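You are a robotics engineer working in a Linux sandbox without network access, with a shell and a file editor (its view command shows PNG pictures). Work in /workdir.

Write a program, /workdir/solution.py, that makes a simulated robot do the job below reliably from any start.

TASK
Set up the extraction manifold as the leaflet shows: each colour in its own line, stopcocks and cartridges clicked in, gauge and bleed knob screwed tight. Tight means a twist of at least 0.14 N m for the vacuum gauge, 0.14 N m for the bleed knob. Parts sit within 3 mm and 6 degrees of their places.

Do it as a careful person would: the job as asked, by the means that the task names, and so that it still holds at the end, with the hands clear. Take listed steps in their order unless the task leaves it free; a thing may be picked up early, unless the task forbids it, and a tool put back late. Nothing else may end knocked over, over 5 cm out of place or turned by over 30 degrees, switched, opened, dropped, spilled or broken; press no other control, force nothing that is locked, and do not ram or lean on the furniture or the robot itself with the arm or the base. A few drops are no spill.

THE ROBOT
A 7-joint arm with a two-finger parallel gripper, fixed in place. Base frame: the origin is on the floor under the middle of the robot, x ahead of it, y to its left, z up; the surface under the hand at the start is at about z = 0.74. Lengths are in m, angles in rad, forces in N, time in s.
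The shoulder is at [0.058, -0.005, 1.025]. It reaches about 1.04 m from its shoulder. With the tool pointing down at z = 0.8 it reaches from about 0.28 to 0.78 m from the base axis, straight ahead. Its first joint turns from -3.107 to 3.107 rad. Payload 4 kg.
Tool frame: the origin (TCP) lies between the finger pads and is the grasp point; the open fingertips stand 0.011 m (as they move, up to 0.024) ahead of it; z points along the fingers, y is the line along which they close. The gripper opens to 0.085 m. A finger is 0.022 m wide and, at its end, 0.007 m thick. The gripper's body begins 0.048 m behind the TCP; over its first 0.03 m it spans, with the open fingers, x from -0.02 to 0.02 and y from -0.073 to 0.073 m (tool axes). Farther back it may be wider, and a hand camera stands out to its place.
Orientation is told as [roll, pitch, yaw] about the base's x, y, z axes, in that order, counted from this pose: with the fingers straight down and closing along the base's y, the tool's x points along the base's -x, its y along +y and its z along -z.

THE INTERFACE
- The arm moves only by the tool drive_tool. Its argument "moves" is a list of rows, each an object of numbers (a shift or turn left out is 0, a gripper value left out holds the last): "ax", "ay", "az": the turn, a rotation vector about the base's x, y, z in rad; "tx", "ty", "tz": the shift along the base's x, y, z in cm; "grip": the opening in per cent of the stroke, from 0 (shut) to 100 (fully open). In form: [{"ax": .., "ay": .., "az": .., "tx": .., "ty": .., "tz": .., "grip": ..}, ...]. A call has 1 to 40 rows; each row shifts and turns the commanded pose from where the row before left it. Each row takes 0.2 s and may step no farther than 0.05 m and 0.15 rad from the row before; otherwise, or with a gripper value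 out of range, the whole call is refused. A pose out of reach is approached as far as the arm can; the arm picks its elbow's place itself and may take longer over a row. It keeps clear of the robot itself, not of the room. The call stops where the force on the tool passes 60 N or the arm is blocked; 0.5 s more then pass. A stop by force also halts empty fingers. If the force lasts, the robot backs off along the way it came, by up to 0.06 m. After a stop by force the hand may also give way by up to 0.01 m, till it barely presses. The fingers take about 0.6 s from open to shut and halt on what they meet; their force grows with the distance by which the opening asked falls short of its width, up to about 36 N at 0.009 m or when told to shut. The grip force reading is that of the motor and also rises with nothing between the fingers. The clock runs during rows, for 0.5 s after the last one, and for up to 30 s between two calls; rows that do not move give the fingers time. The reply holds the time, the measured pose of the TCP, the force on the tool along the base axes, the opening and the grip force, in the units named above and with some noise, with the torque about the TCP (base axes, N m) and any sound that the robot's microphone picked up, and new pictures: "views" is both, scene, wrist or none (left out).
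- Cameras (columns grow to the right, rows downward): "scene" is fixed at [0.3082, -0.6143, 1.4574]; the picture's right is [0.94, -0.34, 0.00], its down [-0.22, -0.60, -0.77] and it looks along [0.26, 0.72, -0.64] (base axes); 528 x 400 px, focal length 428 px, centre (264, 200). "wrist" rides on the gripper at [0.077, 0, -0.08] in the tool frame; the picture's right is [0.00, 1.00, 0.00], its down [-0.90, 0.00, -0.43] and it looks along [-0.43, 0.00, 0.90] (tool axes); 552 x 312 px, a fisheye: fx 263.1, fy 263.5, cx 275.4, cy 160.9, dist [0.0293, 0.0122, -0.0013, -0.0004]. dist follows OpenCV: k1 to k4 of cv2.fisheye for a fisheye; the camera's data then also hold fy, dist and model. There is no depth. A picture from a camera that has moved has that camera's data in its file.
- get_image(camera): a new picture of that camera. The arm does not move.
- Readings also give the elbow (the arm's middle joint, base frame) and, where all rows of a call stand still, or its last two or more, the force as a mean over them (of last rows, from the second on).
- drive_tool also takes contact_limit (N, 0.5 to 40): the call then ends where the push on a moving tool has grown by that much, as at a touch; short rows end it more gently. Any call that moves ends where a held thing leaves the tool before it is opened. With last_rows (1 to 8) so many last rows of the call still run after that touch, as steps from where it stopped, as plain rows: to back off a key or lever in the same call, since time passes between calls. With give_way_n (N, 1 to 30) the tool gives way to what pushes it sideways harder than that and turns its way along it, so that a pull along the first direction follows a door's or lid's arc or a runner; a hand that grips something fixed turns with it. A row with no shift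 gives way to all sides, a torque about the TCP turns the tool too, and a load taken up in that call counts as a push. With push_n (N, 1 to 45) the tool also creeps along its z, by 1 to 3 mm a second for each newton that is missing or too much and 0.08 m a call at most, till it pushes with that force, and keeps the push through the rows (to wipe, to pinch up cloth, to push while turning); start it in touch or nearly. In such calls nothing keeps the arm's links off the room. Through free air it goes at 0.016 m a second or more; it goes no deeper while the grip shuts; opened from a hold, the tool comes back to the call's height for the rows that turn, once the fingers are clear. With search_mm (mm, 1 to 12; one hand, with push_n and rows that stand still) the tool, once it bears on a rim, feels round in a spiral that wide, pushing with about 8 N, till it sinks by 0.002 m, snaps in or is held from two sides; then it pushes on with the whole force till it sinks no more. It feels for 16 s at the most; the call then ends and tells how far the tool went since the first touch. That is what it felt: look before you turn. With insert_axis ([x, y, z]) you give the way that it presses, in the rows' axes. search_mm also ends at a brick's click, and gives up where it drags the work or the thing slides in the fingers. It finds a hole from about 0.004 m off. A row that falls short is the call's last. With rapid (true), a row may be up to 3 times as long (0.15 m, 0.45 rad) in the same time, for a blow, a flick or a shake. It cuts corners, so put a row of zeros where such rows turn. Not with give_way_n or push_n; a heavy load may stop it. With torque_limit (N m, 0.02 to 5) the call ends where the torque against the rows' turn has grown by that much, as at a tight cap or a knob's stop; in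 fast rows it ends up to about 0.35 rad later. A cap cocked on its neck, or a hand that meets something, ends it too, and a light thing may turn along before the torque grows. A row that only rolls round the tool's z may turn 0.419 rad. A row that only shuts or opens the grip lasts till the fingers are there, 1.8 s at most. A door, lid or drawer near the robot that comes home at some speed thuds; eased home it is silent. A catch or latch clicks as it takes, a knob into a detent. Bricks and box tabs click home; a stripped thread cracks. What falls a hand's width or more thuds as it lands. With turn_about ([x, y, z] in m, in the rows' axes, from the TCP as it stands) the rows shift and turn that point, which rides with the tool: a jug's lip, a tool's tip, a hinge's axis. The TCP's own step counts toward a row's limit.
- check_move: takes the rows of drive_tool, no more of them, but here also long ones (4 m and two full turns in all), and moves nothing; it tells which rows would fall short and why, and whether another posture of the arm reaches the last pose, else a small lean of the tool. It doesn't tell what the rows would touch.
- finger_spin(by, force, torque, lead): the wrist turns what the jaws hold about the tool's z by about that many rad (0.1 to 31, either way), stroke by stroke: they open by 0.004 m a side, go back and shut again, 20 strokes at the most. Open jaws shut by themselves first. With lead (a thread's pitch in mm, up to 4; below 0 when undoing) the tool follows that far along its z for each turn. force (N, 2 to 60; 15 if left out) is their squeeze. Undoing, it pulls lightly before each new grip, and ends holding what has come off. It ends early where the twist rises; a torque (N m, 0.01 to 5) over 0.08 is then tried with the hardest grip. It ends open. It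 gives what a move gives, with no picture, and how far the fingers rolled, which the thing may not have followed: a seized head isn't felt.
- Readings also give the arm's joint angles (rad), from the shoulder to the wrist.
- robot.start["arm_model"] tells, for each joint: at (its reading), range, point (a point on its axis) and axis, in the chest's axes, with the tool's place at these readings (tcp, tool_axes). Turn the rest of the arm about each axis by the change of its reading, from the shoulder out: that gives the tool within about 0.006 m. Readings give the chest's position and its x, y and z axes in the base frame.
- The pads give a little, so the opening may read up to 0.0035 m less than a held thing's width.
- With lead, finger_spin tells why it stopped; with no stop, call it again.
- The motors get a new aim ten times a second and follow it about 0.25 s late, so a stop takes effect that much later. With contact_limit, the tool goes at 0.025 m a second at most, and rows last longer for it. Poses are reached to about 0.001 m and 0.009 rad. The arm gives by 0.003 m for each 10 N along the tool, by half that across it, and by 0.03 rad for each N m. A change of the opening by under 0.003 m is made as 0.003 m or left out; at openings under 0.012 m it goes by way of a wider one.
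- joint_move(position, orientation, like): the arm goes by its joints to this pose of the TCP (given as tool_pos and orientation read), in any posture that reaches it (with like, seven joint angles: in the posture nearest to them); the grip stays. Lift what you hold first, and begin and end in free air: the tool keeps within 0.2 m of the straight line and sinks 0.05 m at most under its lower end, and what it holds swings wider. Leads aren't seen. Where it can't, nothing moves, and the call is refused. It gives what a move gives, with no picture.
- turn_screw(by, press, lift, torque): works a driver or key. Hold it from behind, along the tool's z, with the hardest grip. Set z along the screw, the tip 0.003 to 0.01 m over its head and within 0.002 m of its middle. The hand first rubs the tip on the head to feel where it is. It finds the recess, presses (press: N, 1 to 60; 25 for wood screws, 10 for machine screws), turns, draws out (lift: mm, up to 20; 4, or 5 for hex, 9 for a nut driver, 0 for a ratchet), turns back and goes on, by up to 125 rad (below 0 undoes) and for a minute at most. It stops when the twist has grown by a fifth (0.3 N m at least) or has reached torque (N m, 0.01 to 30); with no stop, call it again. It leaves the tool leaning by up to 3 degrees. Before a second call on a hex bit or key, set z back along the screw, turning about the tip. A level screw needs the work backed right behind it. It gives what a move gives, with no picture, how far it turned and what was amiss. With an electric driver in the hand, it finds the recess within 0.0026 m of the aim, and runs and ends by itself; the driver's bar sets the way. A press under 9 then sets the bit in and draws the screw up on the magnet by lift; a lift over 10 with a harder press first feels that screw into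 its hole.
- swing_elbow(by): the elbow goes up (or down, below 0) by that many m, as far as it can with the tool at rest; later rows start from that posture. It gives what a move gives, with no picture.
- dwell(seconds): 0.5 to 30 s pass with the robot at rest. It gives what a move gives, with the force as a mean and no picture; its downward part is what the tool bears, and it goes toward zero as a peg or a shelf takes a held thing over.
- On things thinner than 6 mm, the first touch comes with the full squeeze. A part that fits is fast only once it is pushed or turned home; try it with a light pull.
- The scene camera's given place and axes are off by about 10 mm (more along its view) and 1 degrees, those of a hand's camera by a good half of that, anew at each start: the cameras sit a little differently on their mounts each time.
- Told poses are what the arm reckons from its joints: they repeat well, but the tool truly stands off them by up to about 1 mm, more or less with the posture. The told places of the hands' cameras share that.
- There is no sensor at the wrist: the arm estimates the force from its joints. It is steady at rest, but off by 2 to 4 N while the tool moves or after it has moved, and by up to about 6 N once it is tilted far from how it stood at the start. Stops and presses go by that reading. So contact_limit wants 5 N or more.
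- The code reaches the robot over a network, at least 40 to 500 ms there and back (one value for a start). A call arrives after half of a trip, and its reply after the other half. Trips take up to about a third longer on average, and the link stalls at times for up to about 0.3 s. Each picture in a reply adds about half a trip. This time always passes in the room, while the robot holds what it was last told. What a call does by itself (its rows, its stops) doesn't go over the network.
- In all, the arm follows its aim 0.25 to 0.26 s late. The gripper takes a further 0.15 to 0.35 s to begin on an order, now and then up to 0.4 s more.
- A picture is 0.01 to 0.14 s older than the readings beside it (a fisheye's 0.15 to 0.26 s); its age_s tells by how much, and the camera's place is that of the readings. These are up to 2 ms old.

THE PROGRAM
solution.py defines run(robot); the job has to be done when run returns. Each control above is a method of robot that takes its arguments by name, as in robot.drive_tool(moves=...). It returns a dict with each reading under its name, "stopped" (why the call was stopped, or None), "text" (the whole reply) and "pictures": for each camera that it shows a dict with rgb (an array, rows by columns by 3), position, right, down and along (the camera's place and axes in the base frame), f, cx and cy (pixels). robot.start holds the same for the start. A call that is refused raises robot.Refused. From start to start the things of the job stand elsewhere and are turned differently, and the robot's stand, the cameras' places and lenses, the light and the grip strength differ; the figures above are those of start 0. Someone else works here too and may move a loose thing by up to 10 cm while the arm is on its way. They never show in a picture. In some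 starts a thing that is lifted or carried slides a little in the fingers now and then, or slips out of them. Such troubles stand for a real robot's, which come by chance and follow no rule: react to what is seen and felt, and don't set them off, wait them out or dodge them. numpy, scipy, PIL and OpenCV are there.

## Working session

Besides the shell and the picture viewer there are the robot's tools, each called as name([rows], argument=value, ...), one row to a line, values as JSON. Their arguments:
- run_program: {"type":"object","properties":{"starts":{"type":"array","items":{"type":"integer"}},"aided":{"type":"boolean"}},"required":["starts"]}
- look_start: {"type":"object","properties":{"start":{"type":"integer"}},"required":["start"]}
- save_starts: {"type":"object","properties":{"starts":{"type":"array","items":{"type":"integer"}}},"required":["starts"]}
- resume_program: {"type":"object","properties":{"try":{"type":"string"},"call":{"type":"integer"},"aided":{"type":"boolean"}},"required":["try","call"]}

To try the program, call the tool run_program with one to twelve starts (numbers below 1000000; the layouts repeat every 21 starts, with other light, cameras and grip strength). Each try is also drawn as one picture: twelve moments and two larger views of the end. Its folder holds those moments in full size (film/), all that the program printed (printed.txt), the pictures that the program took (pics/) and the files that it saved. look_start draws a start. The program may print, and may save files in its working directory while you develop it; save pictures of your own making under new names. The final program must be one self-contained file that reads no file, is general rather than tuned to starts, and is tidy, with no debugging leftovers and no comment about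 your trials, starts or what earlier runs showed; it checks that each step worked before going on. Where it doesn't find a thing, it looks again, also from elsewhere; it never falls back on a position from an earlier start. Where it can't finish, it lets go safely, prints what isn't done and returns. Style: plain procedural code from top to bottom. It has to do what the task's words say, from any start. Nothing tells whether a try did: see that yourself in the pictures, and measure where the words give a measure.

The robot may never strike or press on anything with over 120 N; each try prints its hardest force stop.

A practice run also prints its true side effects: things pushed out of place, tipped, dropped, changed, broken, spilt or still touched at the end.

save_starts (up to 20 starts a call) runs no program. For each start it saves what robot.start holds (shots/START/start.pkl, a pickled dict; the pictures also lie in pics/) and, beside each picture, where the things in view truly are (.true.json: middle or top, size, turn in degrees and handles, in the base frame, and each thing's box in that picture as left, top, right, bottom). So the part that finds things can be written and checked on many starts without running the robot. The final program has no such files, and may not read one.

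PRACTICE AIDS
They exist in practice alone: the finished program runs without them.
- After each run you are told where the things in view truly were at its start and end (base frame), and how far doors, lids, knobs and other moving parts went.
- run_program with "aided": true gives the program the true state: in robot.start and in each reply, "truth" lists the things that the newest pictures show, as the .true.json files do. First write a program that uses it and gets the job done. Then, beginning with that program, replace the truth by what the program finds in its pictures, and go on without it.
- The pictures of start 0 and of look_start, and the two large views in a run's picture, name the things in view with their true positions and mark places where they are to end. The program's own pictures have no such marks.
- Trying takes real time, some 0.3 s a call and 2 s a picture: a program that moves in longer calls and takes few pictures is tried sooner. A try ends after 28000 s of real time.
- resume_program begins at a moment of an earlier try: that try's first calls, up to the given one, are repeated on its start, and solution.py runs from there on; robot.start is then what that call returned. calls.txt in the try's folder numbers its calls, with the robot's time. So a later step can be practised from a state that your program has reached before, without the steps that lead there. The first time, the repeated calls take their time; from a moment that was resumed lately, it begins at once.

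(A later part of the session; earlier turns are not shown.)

```bash
cd /workdir && cat src/d_motion.py
```

```text
# ---------------------------------------------------------------- the arm

DOWN = np.diag([-1.0, 1, -1, 1])
SHOULDER = np.array([0.06, 0, 1.0248])
UPPER_ARM, FOREARM, WRIST_TO_TCP = 0.4207, 0.3144, 0.3095
LIMITS = np.array([3.05, 2.2, 3.05, 2.53, 3.05, 2.04, 3.05])

# The robot, its last readings, and what is known of the things. Filled by run().
state = {}


def posture(T):
    """Joint angles that put the tool at T with the elbow up."""
    wrist = T[:3, 3] - WRIST_TO_TCP * T[:3, 2] - SHOULDER
    bend = np.arccos(np.clip((wrist @ wrist - UPPER_ARM ** 2 - FOREARM ** 2) / (2 * UPPER_ARM * FOREARM), -1, 1))
    turn = np.arctan2(wrist[1], wrist[0])
    lean = np.arctan2(np.hypot(*wrist[:2]), wrist[2]) - np.arctan2(FOREARM * np.sin(bend), UPPER_ARM + FOREARM * np.cos(bend))
    M = inverse(pose(yaw=turn, pitch=lean + bend)) @ T @ pose(yaw=np.pi)
    twist, nod, roll = -np.arctan2(M[1, 2], M[0, 2]), np.arccos(np.clip(M[2, 2], -1, 1)), -np.arctan2(M[2, 1], -M[2, 0])
    both = (np.array([turn, lean, 0, bend, twist, nod, roll]),
            np.array([turn, lean, 0, bend, wrap(twist + np.pi), -nod, wrap(roll + np.pi)]))
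    return max(both, key=lambda joints: min(leeway(joints), 0.3) - 0.05 * abs(joints[4]))


def leeway(joints):
    """How far the joints are from their limits and the elbow from straight."""
    return min((LIMITS - abs(joints)).min(), joints[3] - 0.2)


def tool_at(joints):
    elbow = pose(*SHOULDER, *joints[:2]) @ pose(z=UPPER_ARM, yaw=-joints[2], pitch=joints[3])
    wrist = elbow @ pose(z=FOREARM, yaw=-joints[4], pitch=joints[5])
    return wrist @ pose(z=WRIST_TO_TCP, yaw=np.pi - joints[6])


def within_reach(T):
    """T, drawn in toward the robot as far as the arm needs."""
    wrist = T[:3, 3] - WRIST_TO_TCP * T[:3, 2] - SHOULDER
    allowed = np.sqrt(max(0.729 ** 2 - wrist[2] ** 2, 0))
    return pose(*wrist[:2] * min(allowed / np.hypot(*wrist[:2]) - 1, 0)) @ T


def note(reply):
    """Takes over a reply's readings. A part that has slipped out is first sought at the nearer end of its way."""
    tool = pose(*reply["tool_pos"])
    tool[:3, :3] = Rotation.from_euler("xyz", reply["orientation"]).as_matrix()
    state.update(tool=tool @ DOWN, gap=reply["finger_gap"], joints=np.array(reply["joint angles"]))
    name, things = state["held"], state["things"]
    if name and ("left the tool" in (reply["stopped"] or "") or state["gap"] < PARTS[name[0]].width - 0.003):
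        things[name] = min(state["origin"], seat_of(name), key=lambda T: apart(T, things[name]))
        state["fallen"].add(name)
        state["held"] = None
        raise Stuck("it slipped out of the fingers")
    if name:
        things[name] = state["tool"] @ state["hold"]
    return reply


def call(control, **arguments):
    return note(getattr(state["robot"], control)(**arguments))


def move(*goals, step=0.04, gap=None, **options):
    """Drives the tool in straight lines through the goals."""
    rows, here = [], state["tool"]
    for goal in goals:
        change = np.r_[goal[:3, 3] - here[:3, 3], unscrew(goal @ inverse(here))[3:]]
        count = int(max(1, np.ceil(np.linalg.norm(change[:3]) / step), np.ceil(np.linalg.norm(change[3:]) / 0.14)))
        change = change * [100, 100, 100, 1, 1, 1] / count
        rows += [dict(zip(("tx", "ty", "tz", "ax", "ay", "az"), change.tolist())) for _ in range(count)]
        here = goal
    if gap is not None:
        rows[0]["grip"] = min(100 * gap / OPEN, 100)
    for first in range(0, len(rows), 40):
        reply = call("drive_tool", moves=rows[first:first + 40], **options)
        if reply["stopped"]:
            break
    return reply


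def jaws(gap):
    return call("drive_tool", moves=[{"grip": float(np.clip(100 * gap / OPEN, 0, 100))}])


def photograph():
    """A picture from the hand camera, with the arm at rest."""
    raw = call("drive_tool", moves=[{}], views="wrist")["pictures"]["wrist"]
    picture = develop(raw, state["tool"], state["gap"])
    picture["pose"] = picture["told"] @ state["mount"]
    trace_picture(picture)  #DBG
    return picture


# ---------------------------------------------------------------- keeping clear

def called(name):
    return name[0] if len(name) == 1 else f"{name[0]} of the {COLOURS[name[1]]} line"


def others(*names):
    """The shapes of all known things but these, where they are."""
    return [placed(shape_of(*name), T) for name, T in state["things"].items() if name not in names]


def obstacles(*names):
    shape = joined(others(*names) + [solids(state["room"])])
    return picked(shape, shape[1].min(1) > 0.0003)


@functools.lru_cache(None)
def outside_of(name, spacing=0.012):
    """Points all over a thing, in its own frame, without margins."""
    return np.insert(np.concatenate([surface(*piece[:3], spacing) for piece in zip(*shape_of(*name))]), 3, 0, axis=1)


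def laden_hand():
    """The hand as it is, with what it holds."""
    body = hand(round(state["gap"], 3))
    if state["held"]:
        body = np.r_[body, np.insert(apply(state["hold"], outside_of(state["held"])[:, :3]), 3, 0, axis=1)]
    return body


def clearance(body, T, shape):
    return (distances(shape, apply(T, body[:, :3])) - body[:, 3]).min()


def ease(T, rise=0.03):
    """How well the arm can work at T and a little above: about 0.5 at best, minus infinity if not at all."""
    joints = posture(T)
    room = min(leeway(joints), leeway(posture(raised(T, rise))))
    if room < 0.05 or T[2, 2] > -0.55:
        return -np.inf
    return 0.5 * min(room / 0.45, 1) - 0.6 * np.arccos(min(-T[2, 2], 1)) - 0.02 * abs(joints[6]) - max(0.3 - abs(joints[5]), 0)


def crowding(T, gap, shape):
    """How tight it is for the hand to come down to T: from 0 to 1, infinity if it would touch."""
    least = 0.015
    for height in (0, 0.012, 0.03, 0.06):
        least = min(least, clearance(hand(round(gap, 3)), raised(T, height), shape))
        if least < 0.001:
            return np.inf
    return 1 - np.sqrt(least / 0.015)


def best_of(options, loss):
    """Of the options (merit, item), the one whose merit is highest after its item's loss."""
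    best = (-np.inf, None)
    for merit, item in sorted(options, key=lambda option: -option[0]):
        if merit > best[0]:
            best = max(best, (merit - loss(item), item), key=lambda option: option[0])
    return best


def ascent(T, level):
    """Poses from T up to a level, drawing in where the arm can't reach."""
    rise = level - T[2, 3]
    return [within_reach(raised(T, height)) for height in np.linspace(0, rise, int(np.ceil(rise / 0.035)) + 1)[1:]] \
        if rise > 0.002 else []


def travel(goal):
    """Takes the hand, with what it holds, up, across and down to the goal.

    A long way leads over whatever low thing may have been put there unseen.
    """
    body, shape, start = laden_hand(), obstacles(state["held"]), state["tool"]
    wanted = min(clearance(body, start, shape), clearance(body, goal, shape), 0.02) - 0.002
    if abs(posture(goal) - posture(start)).max() < 0.35 and abs(posture(goal) - state["joints"]).max() < 0.7 and all(
            clearance(body, start @ screw(share * unscrew(inverse(start) @ goal)), shape) > wanted
            for share in np.linspace(0, 1, 8)):
        return follow([goal])
    routes, unseen = [], TABLE + min(0.03 + apart(start, goal) / 2, 0.1)
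    cluttered = joined([shape, solids([box(0.2, 1.2, -1, 1, 0.6, unseen, PLAIN)])])
    for level in np.arange(min(start[2, 3], goal[2, 3]), 1.2, 0.025):
        up, down = ascent(start, level), ascent(goal, level)
        first, last = ([start] + up)[-1], ([goal] + down)[-1]
        begin = state["joints"] + (posture(first) - posture(start)) * [1, 1, 0, 1, 0, 0, 0]
        begin[5] -= np.cos(begin[4]) * (begin - state["joints"])[[1, 3]].sum()
        error = first[:3, 3] - tool_at(begin)[:3, 3]
        across = [pose(*(1 - share) * error) @ tool_at(begin + share * (posture(last) - begin))
                  for share in np.linspace(0, 1, 21)]
        margin = min([clearance(body, T, cluttered) - 0.022 for T in across]
                     + [clearance(body, T, shape) - min(wanted, 0.002) for T in up + down])
        routes.append((min(margin, 0), -level, up, across, down))
        if margin >= 0:
            break
    _, _, up, across, down = max(routes, key=lambda route: route[:2])
    trace_route(routes)  #DBG
    if up:
        follow(up)
    arrived(by_joints(across[-1]) or move(*across[1:]), across[-1])
    if down:
        follow(down[-2::-1] + [goal])


def by_joints(goal):
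    """The reply to a move by the joints; None if it is refused."""
    orientation = Rotation.from_matrix((goal @ DOWN)[:3, :3]).as_euler("xyz")
    try:
        return call("joint_move", position=goal[:3, 3].tolist(), orientation=orientation.tolist(), like=posture(goal).tolist())
    except state["robot"].Refused:
        trace("   REFUSED", state["tool"][:3, 3], state["joints"], goal[:3, 3], posture(goal))  #DBG
        return None


def follow(path):
    """Drives along a free path. Where the arm falls short, it tries short steps, and then its joints."""
    goal, reply = path[-1], move(*path)
    if apart(state["tool"], goal) > 0.01 and not reply["stopped"]:
        trace("   SHORT1", state["tool"][:3, 3] * 100, goal[:3, 3] * 100, goal[:3, 2], state["joints"], posture(goal), repr(reply["text"][250:400]))  #DBG
        reply = move(goal, step=0.01)
    if apart(state["tool"], goal) > 0.01 and not reply["stopped"]:
        trace("   SHORT2", state["tool"][:3, 3] * 100, state["joints"], repr(reply["text"][250:400]))  #DBG
        reply = by_joints(goal) or reply
    arrived(reply, goal)


def arrived(reply, goal, within=0.01):
    if apart(state["tool"], goal) > within:
        trace("   SHORT", state["tool"][:3, 3] * 100, goal[:3, 3] * 100, goal[:3, 2], state["joints"], posture(goal), repr(reply["text"][250:400]))  #DBG
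        raise Stuck(f"the arm stopped short ({reply['stopped'] or 'out of reach'})")


def view_pose(point, distance, yaw, lean):
    """The tool's pose from which the camera looks at the point."""
    return pose(*point, yaw, lean) @ DOWN @ pose(*-(CAMERA + distance * SIGHT))


def overhead(x, y):
    """A picture straight down from high over the table."""
    travel(within_reach(view_pose((x, y, TABLE), 0.4, np.pi, 0.447)))
    return photograph()


def look_at(point, distance, yaw=np.pi, lean=0.0):
    """A picture of the point from about that distance and lean, the yaw counted from the point's bearing."""
    body, shape, options = laden_hand(), obstacles(state["held"]), []
    for more, turn, tip in itertools.product((0, 0.03, 0.07, 0.12), (0, -0.3, 0.3, -0.8, 0.8), (0, 0.3, 0.6)):
        T = within_reach(view_pose(point, distance + more, np.arctan2(point[1], point[0]) + yaw + turn, lean + tip))
        off = np.linalg.norm(np.cross(point - apply(T, CAMERA), T[:3, :3] @ SIGHT))
        folded = max(posture(T)[3] - 2.25, 0)
        options.append((min(ease(T, 0), -1) - 10 * (more + off) - abs(turn) - tip - 5 * folded, T))
    _, T = best_of(options, lambda T: 0 if clearance(body, T, shape) > 0.025 else np.inf)
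    if T is None:
        return overhead(*point[:2])
    travel(T)
    return photograph()
```

```bash
cd /workdir && sed -n 1,330p src/f_job.py
```

```text
# ---------------------------------------------------------------- taking hold

TURNS = np.arange(24) * np.pi / 12
FLATS = (np.arange(8) + 0.5) * np.pi / 4    # of a stopcock's hub
BODY, HANDLE = [0, 1, 2], [3, 4]            # a stopcock's pieces
Grip = collections.namedtuple("Grip", "tool width final drawback")


def tilt_of(T):
    return np.arccos(np.clip(T[2, 2], -1, 1))


def to_be_righted(kind, T):
    """Whether a part has to be turned toward upright on the table before it can be set in."""
    return kind in STUDS or not lies(T)


def grips(kind, T):
    """The ways to hold a part that is at T. From the final ones it can be set upright."""
    part, floor = PARTS[kind], floor_under(kind, T)
    if stands(T):
        return [Grip(pose(*apply(T, [0, 0, part.level + 0.009 * lean * (kind == "lid")]), yaw, lean)
                     @ DOWN @ pose(z=-fingertip(part.width)), part.width, True, 0)
                for lean in (0, 0.15, 0.3, 0.45, 0.6) for yaw in TURNS]

    def skimming(level, width, turn, lean, final, drawback):
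        """The pads' lowest corners lie under this level of the part and clear its floor."""
        x, y, z = apply(T, [0, 0, level])
        corner = pose(x, y, max(z - 0.011, floor + 0.0012), heading_of(T) + turn, lean)
        return Grip(corner @ DOWN @ pose(np.copysign(0.011, lean), 0, -fingertip(width)), width, final, drawback)

    def pinch(turn, offset, drawback):
        """Straight down on as much of the part as lies between the pads; the worse if it is widest at their edges."""
        x, y, z = middle_of(kind, T)
        frame = pose(x, y, max(z - 0.011, floor + 0.0012), heading_of(T) + turn) @ pose(offset)
        x, y, _ = apply(inverse(frame) @ T, outside_of((kind, 0), 0.003)[:, :3]).T
        between, width = y[abs(x) < 0.012], np.ptp(y[abs(x) < 0.012])
        tool = frame @ pose(y=between.min() + width / 2) @ DOWN @ pose(z=-fingertip(width))
        return Grip(tool, width, False, drawback + 150 * (width - np.ptp(y[abs(x) < 0.008])))

    hub, middle = 0.0335 if kind == "stopcock" else max(part.level + 0.003, 0.0195), HEIGHT[kind] / 2
    if not lies(T):
        width = 0.026 if kind == "stopcock" else part.width
        return [skimming(hub, width, turn, 0.96, True, 0) for turn in TURNS] + [pinch(turn, 0, 1.5) for turn in TURNS[::2]]
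    if kind in STUDS:
        lean = min(max(tilt_of(T) / 2, tilt_of(T) - 0.6), 0.96)
        return [skimming(hub, part.width, 0, lean, True, 0), skimming(hub + 0.011, part.width, 0, 0, False, 1.5),
                skimming(hub - 0.011, part.width, np.pi, 0, False, 1.5)]
    ways = [skimming(hub, part.width, 0, 0.785, True, 0), skimming(hub - 0.0024, part.width, 0, 0.96, True, 0.1),
            skimming(hub + 0.014, part.width, 0, 0, False, 0), skimming(hub - 0.008, part.width, np.pi, 0, False, 0)]
    for side, lean in itertools.product((1, -1), (0, 0.4, -0.4, 0.785, -0.785)):
        offset = side * np.copysign(0.011, lean) * (1 - abs(lean) / 0.785)
        ways.append(skimming(middle + offset, max(part.width, 0.0205), (1 - side) * np.pi / 2, lean, False, 0.4))
    for turn, share in itertools.product(TURNS if kind == "stopcock" else (0, np.pi), (0, 0.5, -0.5, 1, -1)):
        offset = share * (0.007 + 0.3 * middle * np.cos(turn) ** 2)
        ways.append(pinch(turn, offset, 0.6 + 0.3 * abs(np.sin(2 * turn)) + 0.2 * abs(share)))
    return ways


def seat_of(name):
    part = PARTS[name[0]]
    x, y = STUDS.get(name[0], (LINES[name[1]] if len(name) > 1 else 0, 0))
    return state["things"][part.host,] @ pose(x, y, part.height)


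def placing(name, hold):
    """The merit and the tool's pose of the best way to set a part in from this hold."""
    part, shape = PARTS[name[0]], obstacles(name)
    if name[0] in STUDS and hold[2, 2] > -0.998:
        return -np.inf, None
    goals = [seat_of(name) @ pose(yaw=turn) @ inverse(hold) for turn in (TURNS if name[0] in HEIGHT else [0])]
    return best_of([(ease(T, part.depth + 0.03), T) for T in goals], lambda T: crowding(T, part.width + 0.01, shape))


def tightness(way, shape):
    """How much a grip suffers from what stands around; steeply so in the last millimetres."""
    tight = crowding(way.tool, way.width + 0.011, shape)
    return tight + 8 * max(tight - 0.55, 0)


def choose_grip(name):
    """The number of the best grip and whether the part has to be put aside after it; None if there is no room."""
    T, shape, onward = state["things"][name], obstacles(name), {}
    ways = grips(name[0], T)

    def loss(option):
        number, aside = option
        tight, hold = tightness(ways[number], shape), inverse(ways[number].tool) @ T
        if aside or tight == np.inf:
            return tight
        key = round(hold[0, 2], 1) if name[0] in HEIGHT else number
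        if key not in onward:
            onward[key] = placing(name, hold)[0]
        return tight + 0.5 - onward[key]

    merits = [ease(way.tool, 0.06) - way.drawback - 2 * state["missed"][name, number] for number, way in enumerate(ways)]
    options = [(merit, (number, False)) for number, merit in enumerate(merits) if ways[number].final]
    options += [(merit - 3, (number, True)) for number, merit in enumerate(merits)]
    merit, option = best_of(options, loss)
    return option


def way_out():
    """The nearest pose of the tool, level with the present one, from which the held part can go straight up."""
    body, shape, start = laden_hand(), obstacles(state["held"]), state["tool"]
    least = min(clearance(body, raised(start, 0.005), shape) - 0.002, 0.003)
    for distance, turn in itertools.product(np.arange(0, 0.11, 0.02), TURNS[::2]):
        across = [pose(d * np.cos(turn), d * np.sin(turn)) @ start for d in np.linspace(0, distance, 5)]
        path = [raised(T, 0.005) for T in across] + [raised(across[-1], height) for height in np.arange(0.015, 0.1, 0.01)]
        if ease(across[-1]) > -np.inf and all(clearance(body, T, shape) > least for T in path):
            return across[-1]
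    return start


def take(name):
    """Picks a part up. Gives whether it has to be put aside and taken again."""
    kind, things = name[0], state["things"]
    if kind in STUDS and name in state["on"]:
        raise Stuck("it is caught on its thread")
    for _ in range(4):
        locate(name)
        planned, choice = things[name], choose_grip(name)
        if choice is None:
            raise Stuck("there is no room to take hold of it")
        number, aside = choice
        trace("grip", name, choice)  #DBG
        way = grips(kind, planned)[number]
        jaws(max(way.width + 0.011, 0.045))
        travel(raised(way.tool, 0.06))
        if share_of(recheck(name, photograph(), middle_of(kind, planned))) > 0.2 and apart(planned, things[name]) < 0.005:
            break
    else:
        raise Stuck("it looks different from each side")
    way = grips(kind, things[name])[number]
    state["missed"][name, number] += 1
    move(raised(way.tool, 0.04), gap=way.width + 0.011)
    move(raised(way.tool, 0.025))
    arrived(move(way.tool, step=0.005, contact_limit=8), way.tool, 0.003)
    jaws(way.width - 0.005 if kind == "cup" or aside else 0)
    if PARTS[kind].width < state["gap"] < way.width - 0.004:
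        jaws(PARTS[kind].width - 0.005)
    trace_grasp(name, way)  #DBG
    if not PARTS[kind].width - 0.003 < state["gap"] < way.width + 0.003:
        state["fallen"].add(name)
        raise Stuck("the fingers missed it")
    state["missed"].clear()
    state["fallen"].discard(name)
    hold = inverse(state["tool"]) @ things[name]
    if way.final:
        hold = screw([0, 0, 0, *np.cross(hold[:3, 2], hold[:3, 2] * [1, 0, 1])]) @ hold
        hold[1, 3] = 0
    state["on"].pop(name, None)
    state.update(held=name, hold=hold, grasped=hold)
    free = way_out()
    righting = min(tilt_of(things[name]), np.pi / 2) if way.final and to_be_righted(kind, things[name]) else 0
    state.update(origin=free @ hold, rest=free @ pose(pitch=-righting) @ hold)
    if apart(free, state["tool"]) > 0.01:
        trace("   WAY OUT", free[:3, 3] - state["tool"][:3, 3])  #DBG
        move(raised(state["tool"], 0.005), raised(free, 0.005), step=0.005, contact_limit=8)
    move(*ascent(state["tool"], state["tool"][2, 3] + 0.05), step=0.02)
    return aside


def let_go():
    """Opens the fingers and draws them up."""
    state["held"] = None
    jaws(state["gap"] + 0.01)
    move(*ascent(state["tool"], state["tool"][2, 3] + 0.04), step=0.02)


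def put_down(T):
    """Lowers the held part till it rests, about at T, and lets go."""
    goal = T @ inverse(state["hold"])
    travel(raised(goal, 0.05))
    move(raised(goal, -0.001), step=0.005, contact_limit=6)
    let_go()


def unload():
    """Frees the hand after a mishap: a part that isn't in its seat goes back where it was taken from."""
    try:
        if state["held"] and state["held"] not in state["on"]:
            put_down(state["origin"])
    except Stuck as trouble:
        print(f"While putting a part back: {trouble}.")
    let_go()


def spare_place(name, kept_free):
    """A place on the table for the held part, clear of the shapes to be kept free, where it is easy to take again."""
    shape, body, back = joined([obstacles(name)] + kept_free), outside_of(name), inverse(state["hold"])
    rest = state["rest"]
    rest = inverse(pose(*middle_of(name[0], rest)[:2], apply(rest, body[:, :3])[:, 2].min() - TABLE, heading_of(rest))) @ rest
    standing, options = picked(shape, shape[0][:, 2, 3] > TABLE), []
    turns = TURNS[::2] if stands(rest) else (np.pi, np.pi + 0.7, np.pi - 0.7)
    for x, y in itertools.product(*(np.arange(a + 0.04, b - 0.04, 0.03) for a, b in state["area"].T)):
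        for turn in turns if 0.35 < np.hypot(x, y) < 0.75 else ():
            T = pose(x, y, 0, np.arctan2(y, x) + turn) @ rest
            room = min(clearance(body[::3], T, standing), (apply(T, body[:, :3])[:, :2] - state["area"][0]).min() + 0.02)
            if room > 0.015 and (abs(state["litter"] - (x, y)).max(1) > 0.025 + HEIGHT.get(name[0], 0) / 2).all():
                onward = 0 if stands(T) else ease(grips(name[0], T)[0].tool, 0.06)
                options.append((ease(T @ back) + onward + 30 * room - apart(T, state["origin"]), T))
    _, T = best_of(options, lambda T: crowding(T @ back, state["gap"] + 0.01, shape)
                   + (0 if stands(T) else crowding(grips(name[0], T)[0].tool, 0.045, shape)))
    if T is None:
        raise Stuck("there is no room to put it aside")
    return T


def movable_parts():
    """The parts that stand in nothing and that there is room to take."""
    return [name for name in state["things"] if name[0] in PARTS and name not in state["on"] and choose_grip(name)]


def nearest(names, points):
    """Of these things, the one that is nearest to the points, and its distance."""
    return min(((name, distances(placed(shape_of(*name), state["things"][name]), points, 0.2).min()) for name in names),
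               key=lambda entry: entry[1], default=(None, np.inf))


def make_room(name):
    """Puts aside the nearest loose part that hems a part in."""
    point = middle_of(name[0], state["things"][name])
    other, distance = nearest(movable_parts(), point[None])
    if distance < 0.1:
        trace("make room", other)  #DBG
        take(other)
        put_down(spare_place(other, [solids([cylinder(0.1, TABLE, TABLE + 0.1, PLAIN, *point[:2])])]))


# ---------------------------------------------------------------- setting in

def regard_hold(picture):
    """Corrects how the held part sits in the fingers, in which it may have slid or tipped.

    One picture hardly tells its distance, so it is taken to have moved up or down only.
    """
    name, tool = state["held"], state["tool"]
    frame, best = pose(*apply(tool, [0, 0, 0.015]), yaw_of(tool)), (SEEN, None)
    slender = name[0] in HEIGHT and name[0] != "stopcock"
    tip = 0.003 if slender and stands(state["origin"]) else 0.03
    spreads = (0.0001, 0, 0.003, 0, 0, 0) if name[0] in STUDS else (0.0003, 0.0006, 0.003, tip, tip, 0 if slender else 0.15)
    for drop in (0, 0.006, -0.006, 0.012):
        T, met = fit(shape_of(*name), raised(tool @ state["grasped"], -drop), [picture], spreads, frame, others(name))
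        best = max(best, (share_of(met) - 12 * abs(drop), T), key=lambda entry: entry[0])
    trace_fit("hold", name, best[1], best[0], [picture], tool @ state["grasped"])  #DBG
    if best[1] is not None:
        state["things"][name], state["hold"] = best[1], inverse(tool) @ best[1]
    elif name[0] not in HEIGHT:
        raise Stuck("it has turned in the fingers")


def lined_up(name):
    """The tool's pose that brings the held part to its seat; a round part keeps its turn."""
    seat = seat_of(name)
    if name[0] in HEIGHT:
        seat = seat @ pose(yaw=yaw_of(inverse(seat) @ state["things"][name]))
    return seat @ inverse(state["hold"])


def hover(name):
    """Brings the held part over its seat. Gives whether the thing that takes it seems to be there."""
    _, goal = placing(name, state["hold"])
    if goal is None:
        raise Stuck("there is no room to set it in")
    travel(raised(goal, PARTS[name[0]].depth + 0.03))
    picture = photograph()
    met = recheck((PARTS[name[0]].host,), picture, seat_of(name)[:3, 3])
    regard_hold(picture)
    return len(met) <= 50 or share_of(met) > SEEN


def set_in(name):
    """Lowers the held part into its seat, looking at both on the way.

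    Where it meets the rim, it is tried a little nearer or farther, which the pictures tell least well.
    """
    part = PARTS[name[0]]
    if not hover(name):
        locate((part.host,))
        hover(name)
    nudges = [(along, 0) for along in (0, 1, -1, 2, -2, 3, -3)] + list(itertools.product((0.5, -0.5, 1.5, -1.5), (0.8, -0.8)))
    for along, across in nudges:
        move(raised(lined_up(name), part.depth + 0.01), step=0.01)
        picture = photograph()
        recheck((part.host,), picture, seat_of(name)[:3, 3])
        regard_hold(picture)
        goal = pose(*apply(pose(yaw=yaw_of(state["tool"])), [0.0013 * along, 0.0013 * across, 0])) @ lined_up(name)
        move(raised(goal, part.depth + 0.005), step=0.003)
        if part.depth > 0.02:
            move(raised(goal, 0.008), step=0.005, contact_limit=6)
        reply = move(raised(goal, -0.009), step=0.002, contact_limit=6)
        left = state["tool"][2, 3] - goal[2, 3]
        trace_seat(name, left, reply)  #DBG
        allowed = max(part.depth / 2, 0.003) + 0.005 * (name[0] in STUDS)
        if reply["stopped"] and (click_cartridge(name) if name[0] == "cartridge" else left < allowed):
            state["on"][name] = (part.host,)
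            return
        move(raised(goal, part.depth + 0.02), step=0.01)
    raise Stuck("it doesn't go in")


def clicks():
    """Pushes the held part down firmly. Gives whether it clicked."""
    reply = move(raised(state["tool"], -0.03), step=0.0015, contact_limit=31)
    trace_reply("push", reply)  #DBG
    return "snap" in reply["text"]


def click_cartridge(name):
    """Pushes the held cartridge home. Gives whether it is in, rather than on the stopcock's rim.

    If it goes in but slides in the fingers before it clicks, the shut fingers press on its top.
    """
    seat = seat_of(name)
    if not clicks():
        regard_hold(photograph())
        if state["things"][name][2, 3] > seat[2, 3] + 0.0035:
            return False
        let_go()
        jaws(0)
        top = pose(*apply(seat, [0, 0, HEIGHT["cartridge"] + 0.014])) @ pose(*-state["tool"][:3, 3]) @ state["tool"]
        move(top @ pose(z=-fingertip(0)))
        if not clicks():
            print(f"The {called(name)} is pressed in, but no click was heard.")
    state["held"], state["things"][name] = None, seat
    return True
```

```bash
cd /workdir && sed -n 331,800p src/f_job.py
```

```text
def handle_contrast(picture, name, turns):
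    """For each turn of a stopcock in its port: how much its lever's place stands out from what lies behind."""
    shape, home, eye = shape_of(*name), seat_of(name), picture["pose"][:3, 3]
    error = as_shown(("lid",), picture, home[:3, 3])[0] @ inverse(state["things"]["lid",])
    point, ticks = middle_of("stopcock", error @ home), np.arange(-0.021, 0.021, 0.00035)
    grid = point + np.stack(np.meshgrid(ticks, ticks), -1) @ np.linalg.svd([point - eye])[2][1:]
    layers, pixels, grid = picture["layers"], project(picture, grid).astype(np.float32), grid.reshape(-1, 3)
    ink = cv2.remap(3 * layers[TINTED] - layers[DARK], pixels, None, cv2.INTER_LINEAR).ravel()
    scene = placed(joined([placed(picked(shape, BODY), home)] + others(name)), error)
    behind, depth = cast(in_front(scene, eye, grid), eye, grid)
    for piece in np.unique(behind):
        ink[behind == piece] -= np.median(ink[behind == piece]) + 0.2
    sights = (cast(placed(picked(shape, HANDLE), error @ home @ pose(yaw=turn)), eye, grid) for turn in turns)
    return np.array([ink[(piece == 1) & (reach < depth)].sum() for piece, reach in sights])


def handle_turn(name):
    """How far the handle of a stopcock in its port is turned from the front.

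    It shows best from behind it on either side, against the white lid; so the looks are repeated
    if it is found far from where it was expected.
    """
    things, point = state["things"], middle_of("stopcock", seat_of(name))
    for _ in range(3):
        expected = yaw_of(things[name])
        behind = expected - np.pi / 2 - np.arctan2(point[1], point[0])
        pictures, turn = [look_at(point, 0.15, behind + side, -0.1) for side in (1.1, -1.1)], 0
        recheck(("lid",), pictures[1], point)
        for turns in (np.arange(-np.pi, np.pi, 0.1), np.arange(-0.15, 0.151, 0.015)):
            turn += turns[sum(handle_contrast(picture, name, turn + turns) for picture in pictures).argmax()]
        things[name] = seat_of(name) @ pose(yaw=turn)
        trace_fit("handle", name, things[name], 1, pictures, seat_of(name))  #DBG
        if abs(wrap(yaw_of(things[name]) - expected)) < 0.35:
            break
    return wrap(turn)


def click_stopcock(name):
    """Turns a stopcock that stands loose in its port till its handle faces the front, and clicks it in.

    It is held by two of its hub's eight flats, as it would roll in any other grip.
    """
    part, shape = PARTS["stopcock"], obstacles(name)

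    def above(yaw):
        return seat_of(name) @ pose(z=part.level, yaw=yaw) @ DOWN @ pose(z=-fingertip(part.width))

    def sweep(yaw):
        return posture(above(yaw))[6] - posture(above(yaw + turn))[6]

    for attempt in range(6):
        turn = handle_turn(name)
        _, flat = best_of([(ease(above(yaw)) + ease(above(yaw + turn)) - 0.2 * abs(sweep(yaw)), yaw) for yaw in FLATS],
                          lambda yaw: crowding(above(yaw + turn), part.width + 0.011, shape))
        if flat is None:
            raise Stuck("there is no room to turn it")
        jaws(part.width + 0.011)
        travel(raised(above(flat + turn), 0.025))
        arrived(move(above(flat + turn), step=0.005, contact_limit=8), above(flat + turn), 0.003)
        jaws(0)
        state.update(held=name, hold=inverse(state["tool"]) @ state["things"][name])
        move(*[above(flat + turn + share * sweep(flat)) for share in (0.25, 0.5, 0.75) if abs(turn) > 0.5], above(flat))
        if abs(turn) < 0.06 + 0.02 * attempt and clicks():
            state["held"], state["things"][name] = None, raised(seat_of(name), -0.001)
            return
        let_go()
    raise Stuck("it doesn't click in")


def screw_tight(name):
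    """Screws the held part down till the twist is well over what is asked. Takes it off again if that fails."""
    state["held"], rolled, thread = None, 0, (PARTS[name[0]].height - 0.0805) / 0.00125 * 2 * np.pi
    while rolled < 2 * thread:
        reply = call("finger_spin", by=12, force=20, torque=0.2, lead=1.25)
        trace_reply("spin", reply)  #DBG
        rolled += max(abs(reply["fingers rolled"]), 1)
        if "rose to the torque" in (reply["stopped"] or ""):
            if rolled > 0.6 * thread:
                state["things"][name] = raised(seat_of(name), 0.0805 - PARTS[name[0]].height)
                return
            break
    for _ in range(4):
        reply = call("finger_spin", by=-15, force=20, lead=-1.25)
        trace_reply("undo", reply)  #DBG
        if state["gap"] < PARTS[name[0]].width + 0.003:
            state["held"] = name
            state["on"].pop(name)
            put_down(state["origin"])
            break
    raise Stuck("its thread doesn't take")


def sits(name):
    """Whether a look shows a loose part in its place. What it shows is kept."""
    point = middle_of(name[0], seat_of(name))
    for yaw in (np.pi, 2.0, -2.0):
        picture = look_at(point, 0.17 if name[0] in HEIGHT else 0.23, yaw, 0.1)
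        recheck((PARTS[name[0]].host,), picture, point)
        home = seat_of(name)
        T, met = fit(shape_of(*name), home, [picture], (0.001, 0.001, 0.001, 0.003, 0.003, 0.02), pose(*point), others(name))
        trace_fit("sits", name, T, share_of(met), [picture], home)  #DBG
        if share_of(met) > SEEN and apart(T, home) < 0.003:
            state["things"][name] = raised(T, home[2, 3] - T[2, 3])
            return True
    return False


def install(name):
    """Brings a part to its place and makes it fast; starts over where that goes wrong.

    A click or the twist tells that a part is fast. The others get a look.
    """
    kind, reason = name[0], "there is no hold from which to set it in"
    for attempt in range(9):
        try:
            if attempt and choose_grip(name) is None:
                make_room(name)
            if kind not in HEIGHT:
                locate((PARTS[kind].host,))
            if take(name):
                put_down(spare_place(name, []))
                continue
            set_in(name)
            if kind == "stopcock":
                let_go()
                click_stopcock(name)
            if kind in STUDS:
                screw_tight(name)
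            let_go()
            if kind in ("stopcock", "cartridge", *STUDS) or sits(name):
                return
            state["fallen"].add(name)
            raise Stuck("it doesn't sit in its place")
        except Stuck as trouble:
            reason = trouble
            trace("TROUBLE", name, trouble)  #DBG
            unload()
            if kind not in STUDS:
                state["on"].pop(name, None)
    raise Stuck(f"{called(name)}: {reason}")


# ---------------------------------------------------------------- bringing the chamber within reach

def beyond_reach(T):
    """How far the studs or ports of a chamber at T lie beyond where the hand works upright."""
    studs, ports = (np.hypot(*apply(T, points).T[:2]).max() for points in
                    ([(x, y, 0) for x, y in STUDS.values()], [(x, 0, 0) for x in LINES]))
    return max(studs - 0.745, ports - 0.72)


def workable(T, ignored, margin):
    """Whether a chamber at T, once built up, would leave the hand room at its studs and at the parts near it."""
    name, things = ("chamber",), state["things"]
    shape = grown(obstacles(name, *ignored), margin)
    if any(crowding(T @ pose(x, y, 0.115, yaw) @ DOWN, 0.06, shape) > 0.3 for x, y in STUDS.values() for yaw in TURNS[::3]):
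        return False

    def trouble(part, shape):
        ways = [(-way.drawback, way) for way in grips(part[0], things[part]) if ease(way.tool, 0.06) > -np.inf]
        return -best_of(ways, lambda way: max(tightness(way, shape) - 0.5, 0))[0]

    for part in [part for part in STEPS if part not in ignored]:
        top = {"stopcock": 0.16, "cartridge": 0.22, "cup": 0.255}.get(part[0], 0.12)
        built = placed(joined([shape_of(*name), solids([box(-.112, .112, -.048, .048, .101, .12, PLAIN), box(
            -.087, .087, -.015, .015, .11, top, PLAIN), box(.14, .18, -.05, .052, .08, .11, PLAIN)])]), T)
        if distances(built, things[part][None, :3, 3], 0.13)[0] < 0.12:
            shape = obstacles(name, part, *STEPS[:STEPS.index(part)], *ignored)
            if not margin: trace("   trouble", part, trouble(part, joined([shape, grown(built, margin)])), trouble(part, shape))  #DBG
            if trouble(part, joined([shape, grown(built, margin)])) > max(trouble(part, shape) + 0.4, 0.9):
                return False
    return True


def footprint():
    """Points just over the table under all of the chamber, in its frame."""
    return outside_of(("chamber",))[::3] * [1, 1, 0, 0] + [0, 0, 0.01, 0]


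def slide_path(ignored):
    """The shortest way over the table to a place where the chamber is easy to work on; None if there is none."""
    name = ("chamber",)
    start, shape, body, foot = state["things"][name], obstacles(name, *ignored), outside_of(name)[::3], footprint()
    standing = picked(shape, shape[0][:, 2, 3] > TABLE)
    least = min(clearance(body, start, standing) - 0.002, 0.008)

    def place(cell):
        return pose(0.02 * cell[0], 0.02 * cell[1]) @ start @ pose(yaw=0.12 * cell[2])

    queue, seen = [(0, [(0, 0, 0)])], set()
    while queue:
        cost, cells = heapq.heappop(queue)
        if cells[-1] in seen or max(map(abs, cells[-1])) > 14:
            continue
        seen.add(cells[-1])
        T = place(cells[-1])
        room = clearance(body, T, standing) if beyond_reach(T) < beyond_reach(start) + 0.03 else -1
        if room < least:
            continue
        if beyond_reach(T) < -0.015 and clearance(foot, T, standing) > 0.015 and workable(T, ignored, 0.006):
            return [place(cell) for cell in cells]
        for step in itertools.product((-1, 0, 1), repeat=3):
            cell = tuple(a + b for a, b in zip(cells[-1], step))
            if cell not in seen:
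                heapq.heappush(queue, (cost + np.linalg.norm(step) * (1 + 0.02 / max(room, 0.004)), cells + [cell]))
    return None


def make_way(path):
    """Puts aside the loose part that is most in the chamber's way."""
    swept = np.concatenate([apply(T, footprint()[:, :3]) for T in path[1:] or path])
    name, _ = nearest(movable_parts(), swept)
    trace("make way", name, len(path), path[-1][:2, 3], yaw_of(path[-1]))  #DBG
    take(name)
    put_down(spare_place(name, [placed(solids([box(-0.125, 0.19, -0.065, 0.08, 0, 0.11, PLAIN)]), T) for T in path]))


def wall_grip(path):
    """The hold on one of the chamber's long walls that can follow the path farthest, and that much of the path."""
    shape, options = obstacles(("chamber",)), []
    for x, side, yaw, lean in itertools.product((0.02, -0.02, -0.05), (-1, 1), (0, np.pi), (0, 0.2, 0.4)):
        hold = pose(x, side * 0.0405, 0.082, yaw, lean) @ DOWN @ pose(z=-fingertip(0.008))
        way = list(itertools.takewhile(lambda T: ease(T @ hold, 0.05) > -np.inf and crowding(T @ hold, 0.028, shape) < 1, path))
        if len(way) > 1:
            options.append((len(way) / 3 + min(ease(T @ hold, 0.05) for T in way) + 5 * x, hold, way))
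    if not options:
        raise Stuck("there is no room to take hold of it")
    return max(options, key=lambda option: option[0])[1:]


def slide(hold, path):
    """Slides the empty chamber along the path, with the hand bearing some of its weight."""
    name = ("chamber",)
    trace("slide", len(path), path[0][:2, 3], yaw_of(path[0]), path[-1][:2, 3], yaw_of(path[-1]), hold[:3, 3])  #DBG
    jaws(0.028)
    travel(raised(path[0] @ hold, 0.045))
    if share_of(recheck(name, photograph(), path[0][:3, 3])) < 0.2:
        raise Stuck("it isn't where it was")
    arrived(move(path[0] @ hold, step=0.005, contact_limit=8), path[0] @ hold, 0.003)
    jaws(0)
    if 0.005 < state["gap"] < 0.012:
        reply = move(*[raised(T @ hold, 0.005) for T in path], path[-1] @ hold, step=0.005, contact_limit=25)
        trace_reply("slid", reply)  #DBG
        moved = state["tool"] @ inverse(hold)
        state["things"][name] = pose(*moved[:2, 3], TABLE, yaw_of(moved))
    let_go()


def bring_chamber():
    """Slides the chamber to a better place if it stands too far out or shuts a part in."""
    name, reason = ("chamber",), "it doesn't come within reach"
    for _ in range(8):
        try:
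            locate(name)
            if beyond_reach(state["things"][name]) < 0 and workable(state["things"][name], [], 0):
                return
            path = slide_path([])
            if path is not None:
                slide(*wall_grip(path))
                continue
            path = slide_path(movable_parts())
            if path is None:
                break
            make_way(path)
        except Stuck as trouble:
            reason = trouble
            trace("TROUBLE", name, trouble)  #DBG
            unload()
    if beyond_reach(state["things"][name]) > 0.03:
        raise Stuck(f"chamber: {reason}")


# ---------------------------------------------------------------- the job

def run(robot):
    state.update(robot=robot, things={}, on={}, fallen=set(), missed=collections.Counter(), held=None, mount=np.eye(4),
                 room=[box(0.2, 1.2, -1, 1, 0.6, TABLE - 0.008, PLAIN)])
    note(robot.start)
    steps = list(STEPS)
    try:
        survey()
        trace_step([("chamber",)])  #DBG
        bring_chamber()
        while steps:
            trace_step(steps)  #DBG
            install(steps[0])
            steps.pop(0)
        steps = [("cup", line) for line in range(4) if not sits(("cup", line))]
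        while steps:
            state["on"].pop(steps[0])
            install(steps[0])
            steps.pop(0)
        print("The manifold is set up.")
    except (Stuck, robot.Refused) as trouble:
        print(f"Stopped at: {trouble}. Not done: {', '.join(map(called, steps))}.")
        unload()
```

```bash
cd /workdir && cat src/e_things.py src/z_debug.py
```

```text
# ---------------------------------------------------------------- knowing where things are

SEEN = 0.26     # the share of its edges that a thing shows at least
TOPS = {("holder",): (0.089, 0.044, 0.018), ("rack",): (0.089, 0.044, 0.034), ("lid",): (0.112, 0.048, 0.0184)}


def family(name):
    """A thing and all that stands in or on it."""
    return [name] + [kin for part, host in state["on"].items() if host == name for kin in family(part)]


def figure(name):
    """The shape of a thing's family, in the thing's own frame."""
    back = inverse(state["things"][name])
    return joined([placed(shape_of(*kin), back @ state["things"][kin]) for kin in family(name)])


def shift(name, T):
    change = T @ inverse(state["things"][name])
    for kin in family(name):
        state["things"][kin] = change @ state["things"][kin]


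def floor_under(kind, T):
    """The height of the table, or of the flat top that bears a small part at T."""
    for top in TOPS.keys() & state["things"].keys() if kind in HEIGHT else ():
        x, y, z = apply(inverse(state["things"][top]), middle_of(kind, T))
        if abs(x) < TOPS[top][0] and abs(y) < TOPS[top][1] and z > TOPS[top][2]:
            return state["things"][top][2, 3] + TOPS[top][2]
    return TABLE


def confirmed(name, pictures, least=SEEN):
    """Whether the pictures show the thing near its known pose, which is then corrected."""
    kind, T = name[0], state["things"][name]
    T, share = recognise(kind, shape_of(*name), T, pictures, others(name), name in state["fallen"], floor_under(kind, T))
    trace_fit("confirm", name, T, share, pictures)  #DBG
    if share > least:
        shift(name, T)
    return share > least


def overview():
    """Pictures of all the table."""
    rows = (0.40, 0.57, 0.74)
    return [overhead(x, state["end"] - 0.17 - 0.23 * column) for column in range(4) for x in rows[::(-1) ** column]]


def seek(name, pictures, low, high, rejected=()):
    """Takes the likeliest place in an area for the thing's, and gives the share of its edges that show there.

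    A small part is also sought on the holder and, if it has fallen, on the other flat tops.
    """
    kind, things, fallen = name[0], state["things"], name in state["fallen"]
    shape, blockers = figure(name) if name in things else shape_of(*name), others(*family(name)) + list(rejected)
    plan = plan_of(pictures, np.maximum(low, state["area"][0]), np.minimum(high, state["area"][1]), blockers)
    tried = guesses(plan, shape, rests_of(kind, fallen, TABLE))
    for top in [top for top in list(TOPS)[:3 if fallen else 1] if top in things and kind in HEIGHT]:
        middle, floor = things[top][:2, 3], things[top][2, 3] + TOPS[top][2]
        plan = plan_of(pictures, middle - 0.12, middle + 0.12, others(name, top) + list(rejected))
        tried += [guess for guess in guesses(plan, shape, rests_of(kind, fallen, floor)) if floor_under(kind, guess[1]) == floor]
    if name in things:
        tried.append((tried[0][0], things[name]))
    T, _ = likeliest(kind, shape, tried, pictures, blockers)
    if T is None:
        raise Stuck(f"the {called(name)} can't be seen")
    T, share = recognise(kind, shape, T, pictures, blockers, fallen, floor_under(kind, T))
    trace_fit("seek", name, T, share, pictures)  #DBG
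    if name in things:
        shift(name, T)
    things[name] = T
    return share


def as_shown(name, picture, point):
    """A thing's pose, corrected a little about a point by one picture, and which of its edge points were met."""
    spreads = (0.0005, 0.0005, 0.0004, 0, 0, 0.002)
    return fit(shape_of(*name), state["things"][name], [picture], spreads, pose(*point), others(name))


def recheck(name, picture, point):
    """Takes over where a picture shows a thing, if it does so clearly. Gives which edge points were met."""
    T, met = as_shown(name, picture, point)
    if len(met) > 50: trace_fit("recheck", name, T, share_of(met), [picture])  #DBG
    if len(met) > 50 and share_of(met) > 0.38:
        shift(name, raised(T, state["things"][name][2, 3] - T[2, 3]))
    return met


def close_looks(name):
    """Two pictures of a thing's known place, from different sides."""
    point = middle_of(name[0], state["things"][name])
    if name[0] in HEIGHT:
        return [look_at(point, 0.17, yaw, 0.1) for yaw in (2.3, -2.3)]
    across = yaw_of(state["things"][name]) - np.arctan2(point[1], point[0])
    return [look_at(point, 0.23, across + side, 0) for side in (np.pi / 2, -np.pi / 2)]


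def locate(name):
    """Makes sure of a thing's pose by two close looks, which it gives.

    If the thing is gone, it is sought nearby and then all over the table, leaving out what was mistaken for it.
    """
    base, rejected = name, []
    while base in state["on"]:
        base = state["on"][base]
    for attempt in range(7):
        pictures, least = close_looks(name), 0.55 if attempt == 0 and name in state["fallen"] else SEEN
        if confirmed(name, pictures[1:], least) and confirmed(name, pictures, least):
            return pictures
        x, y, _ = middle_of(base[0], state["things"][base])
        if attempt == 0:
            wide = [look_at(np.array([x, y, TABLE]), 0.36, yaw, 0.3) for yaw in (-1.9, np.pi, 1.9)]
            seek(base, wide, (x - 0.2, y - 0.2), (x + 0.2, y + 0.2))
        elif attempt < 6:
            state["fallen"].update([base] if attempt > 2 else [])
            wide = overview() if attempt in (1, 4) else wide
            rejected = [] if attempt == 5 else rejected + [solids([cylinder(0.015, TABLE, TABLE + 0.04, PLAIN, x, y)])]
            seek(base, wide, *state["area"], rejected)
    raise Stuck(f"the {called(name)} can't be found")


def explore():
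    """Finds the table's ends and gives pictures of all of it. A shelf stands beyond its left end."""
    pictures = []
    for y in (-0.1, 0.1, 0.3, 0.5):
        pictures.append(overhead(0.45, y))
        end = state["end"] = table_edge(pictures, (0.36, -0.3), (0.6, 0.8), 1, 1)
        if end is not None:
            break
    else:
        raise Stuck("the table's end can't be seen")
    state["room"].append(box(0, 1.2, end + 0.02, end + 0.5, 0, 2, PLAIN))
    pictures = overview()
    front = table_edge(pictures, (0.1, -0.3), (0.5, 0.2), 0, -1)
    if front is None:
        raise Stuck("the table's front can't be seen")
    state["room"].append(box(front + 0.68, front + 1, -1, 1, 0, 2, PLAIN))
    state["area"] = np.array([[front + 0.025, end - 1.1], [front + 0.66, end - 0.02]])
    trace("table", front, end)  #DBG
    return pictures


def calibrate(pictures, close):
    """Learns from pictures of the lid how the camera sits on its mount."""
    lid = state["things"]["lid",]
    state["mount"], share = calibrated(close + best_views(pictures, lid[:3, 3], 4 if close else 7), shape_of("lid"), lid)
    for picture in pictures + close:
        picture["pose"] = picture["told"] @ state["mount"]
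    trace("mount", unscrew(state["mount"]) * 1000, share)  #DBG
    return share


def sort_rack():
    """Tells which colour stands in which place of the rack."""
    name, things = ("full rack",), state["things"]
    pictures = locate(name)
    rack = things["rack",] = things.pop(name)
    for kind, row in ROWS.items():
        shares = [[share_of(settle(kind, shape_of(kind, line), rack @ pose(x, row, 0.004), pictures, [])[1]) for x in SLOTS]
                  for line in range(4)]
        order = max(itertools.permutations(range(4)), key=lambda order: np.array(shares)[range(4), order].sum())
        trace(kind, order, np.round(shares, 2).tolist())  #DBG
        for line, slot in enumerate(order):
            things[kind, line], state["on"][kind, line] = rack @ pose(SLOTS[slot], row, 0.004), ("rack",)


def survey():
    """Calibrates the camera and finds all things."""
    large = [("lid",), ("carrier",), ("chamber",), ("leaflet",), ("apparatus",), ("full rack",), ("holder",)]
    pictures = explore()
    for _ in range(3):
        state["things"] = {}
        seek(("lid",), pictures, *state["area"])
        calibrate(pictures, [])
        for name in large:
            seek(name, pictures, *state["area"])
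        close = locate(("lid",))
        point = middle_of("lid", state["things"]["lid",])
        close += [look_at(point, 0.18, yaw, lean) for yaw, lean in ((0.55, 0), (2.3, 0), (np.pi, 0.6), (-2.3, 0), (-0.55, 0))]
        if calibrate(pictures, close) > 0.5:
            break
        pictures = overview()
    else:
        raise Stuck("the camera can't be calibrated")
    for name in large:
        confirmed(name, pictures)
    small = [("stopcock", line) for line in range(4)] + [("gauge",), ("bleed knob",)] + [("cup", line) for line in range(4)]
    for name in [name for name in small if seek(name, pictures + close, *state["area"]) < 0.4]:
        locate(name)
    sort_rack()
    plan = plan_of(pictures, *state["area"], others())
    state["litter"] = plan["grid"][np.maximum(evidence(plan, TABLE, TINTED, 0.003), evidence(plan, TABLE, DARK, 0.003)) > 0.75]


# ---- development only
import pickle, time, traceback, base64
np.set_printoptions(precision=2, suppress=True, linewidth=200)
DBG = dict(calls=0, pics=0, clock=0, truth=[], fits=[], snaps={}, t0=time.process_time())
LOG = open("log.txt", "w")
def fmt(a): return f"{a:.3f}" if isinstance(a, (float, np.floating)) else str(a)
def short(name): return name[0] + (str(name[1]) if len(name) > 1 else "")
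def trace(tag, *args): print(f"[{DBG['calls']} {DBG['clock']:.0f}s cpu{time.process_time() - DBG['t0']:.0f}] {tag}", *map(fmt, args), file=LOG, flush=True)
_note = note
def note(reply):
    DBG["clock"] = reply["clock"]; DBG["truth"] = reply.get("truth") or DBG["truth"]; DBG["reply"] = reply
    if "heard" in reply["text"]: trace("   HEARD", [l for l in reply["text"].split("\n") if "heard" in l])
    if reply["stopped"] and "as much as was asked" not in reply["stopped"] and "torque asked" not in reply["stopped"]: trace("   STOP", reply["stopped"][:150], reply["ft_force"])
    return _note(reply)
def call(control, **arguments):
    reply = getattr(state["robot"], control)(**arguments)
    DBG["calls"] += 1
    return note(reply)
def trace_picture(p):
    DBG["pics"] += 1; p["id"] = DBG["pics"]; p["gap"] = state["gap"]; p["truth"] = DBG["reply"].get("truth", [])
def trace_route(routes):
    m = max(r[0] for r in routes)
    if m < 0: trace("   ROUTE margin", m)
TN = {"chamber": "vacuum chamber", "carrier": "carrier", "lid": "lid", "tube": "collection", "cartridge": "cartridge", "stopcock": "stopcock", "cup": "cup"}
def truth_error(name, T, truth):
    mid = apply(T, {"chamber": [.0315, .01, .054], "stopcock": [0, -.0035, .0175], "carrier": [0, 0, .043], "lid": [0, 0, .0205]}.get(name[0], [0, 0, HEIGHT.get(name[0], 0) / 2]))
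    c = [t for t in truth if TN.get(name[0], "?") in t["name"]]
    if not c: return ""
    t = min(c, key=lambda t: np.linalg.norm(mid - t["centre"]))
    if np.linalg.norm(mid - t["centre"]) > .025: return "T:none"
    s = "T:" + ",".join("%.1f" % v for v in (mid - t["centre"]) * 1000)
    if name[0] in ("chamber", "carrier", "lid", "stopcock"):
        s += " %.1fdeg" % np.degrees(wrap((yaw_of(T) if stands(T) else heading_of(T) + np.pi / 2) - np.radians(t["yaw"])))
    return s + (" tilt%d" % t["tilt"] if t["tilt"] else "")
def trace_fit(tag, name, T, share, pictures, ref=None):
    ref = state["things"].get(name) if ref is None else ref
    if T is None: return trace("  " + tag, short(name), "none")
    d = "" if ref is None else "d " + ",".join("%.1f" % v for v in (T[:3, 3] - ref[:3, 3]) * 1000) + " r " + ",".join("%.1f" % v for v in np.degrees(unscrew(T @ inverse(ref))[3:]))
    ps = best_views(pictures, middle_of(name[0], T), 3) or pictures
    if tag == "seek": d += " at %.3f %.3f %.3f %d%s" % (*T[:3, 3], np.degrees(heading_of(T)), "" if stands(T) else " lying")
    trace("  " + tag, "#%d" % len(DBG["fits"]), short(name), "%.2f" % share, d, truth_error(name, T, ps[0]["truth"]) if ps else "")
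    DBG["fits"].append(dict(tag=tag, name=name, T=T, share=share, ref=ref, things=dict(state["things"]), truth=ps[0]["truth"] if ps else [], pics=[(p["id"], p["gap"], p["pose"], p["tool"]) for p in ps]))
def trace_grasp(name, way): trace("  grasp", short(name), "gap %.4f" % state["gap"], "force", DBG["reply"]["grip_force"], "off", (state["tool"][:3, 3] - way.tool[:3, 3]) * 1000)
def trace_seat(name, left, reply): trace("  seat", short(name), "left %.1f" % (left * 1000), "F", reply["ft_force"], "touch" if reply["stopped"] else "free")
def trace_reply(tag, r): trace("  " + tag, r["tool_pos"], r["ft_force"], r["finger_gap"], r.get("fingers rolled", ""), (r["stopped"] or "")[:60])
def trace_step(steps):
    trace("STEP", short(steps[0]))
    DBG["snaps"][DBG["calls"]] = pickle.dumps((list(steps), {k: v for k, v in state.items() if k != "robot"}))
_run = run
_print = print
def print(*a, **k):
    if "file" in k: return _print(*a, **k)
    trace("SAID", *a); _print(str(a[0])[:110])
def run(robot):
    try: _run(robot)
    except Exception: trace("CRASH", traceback.format_exc()); print(traceback.format_exc()[-300:])
    finally:
        pickle.dump(dict(fits=DBG["fits"], snaps=DBG["snaps"]), open("debug.pkl", "wb")); trace("END pics", DBG["pics"])
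```

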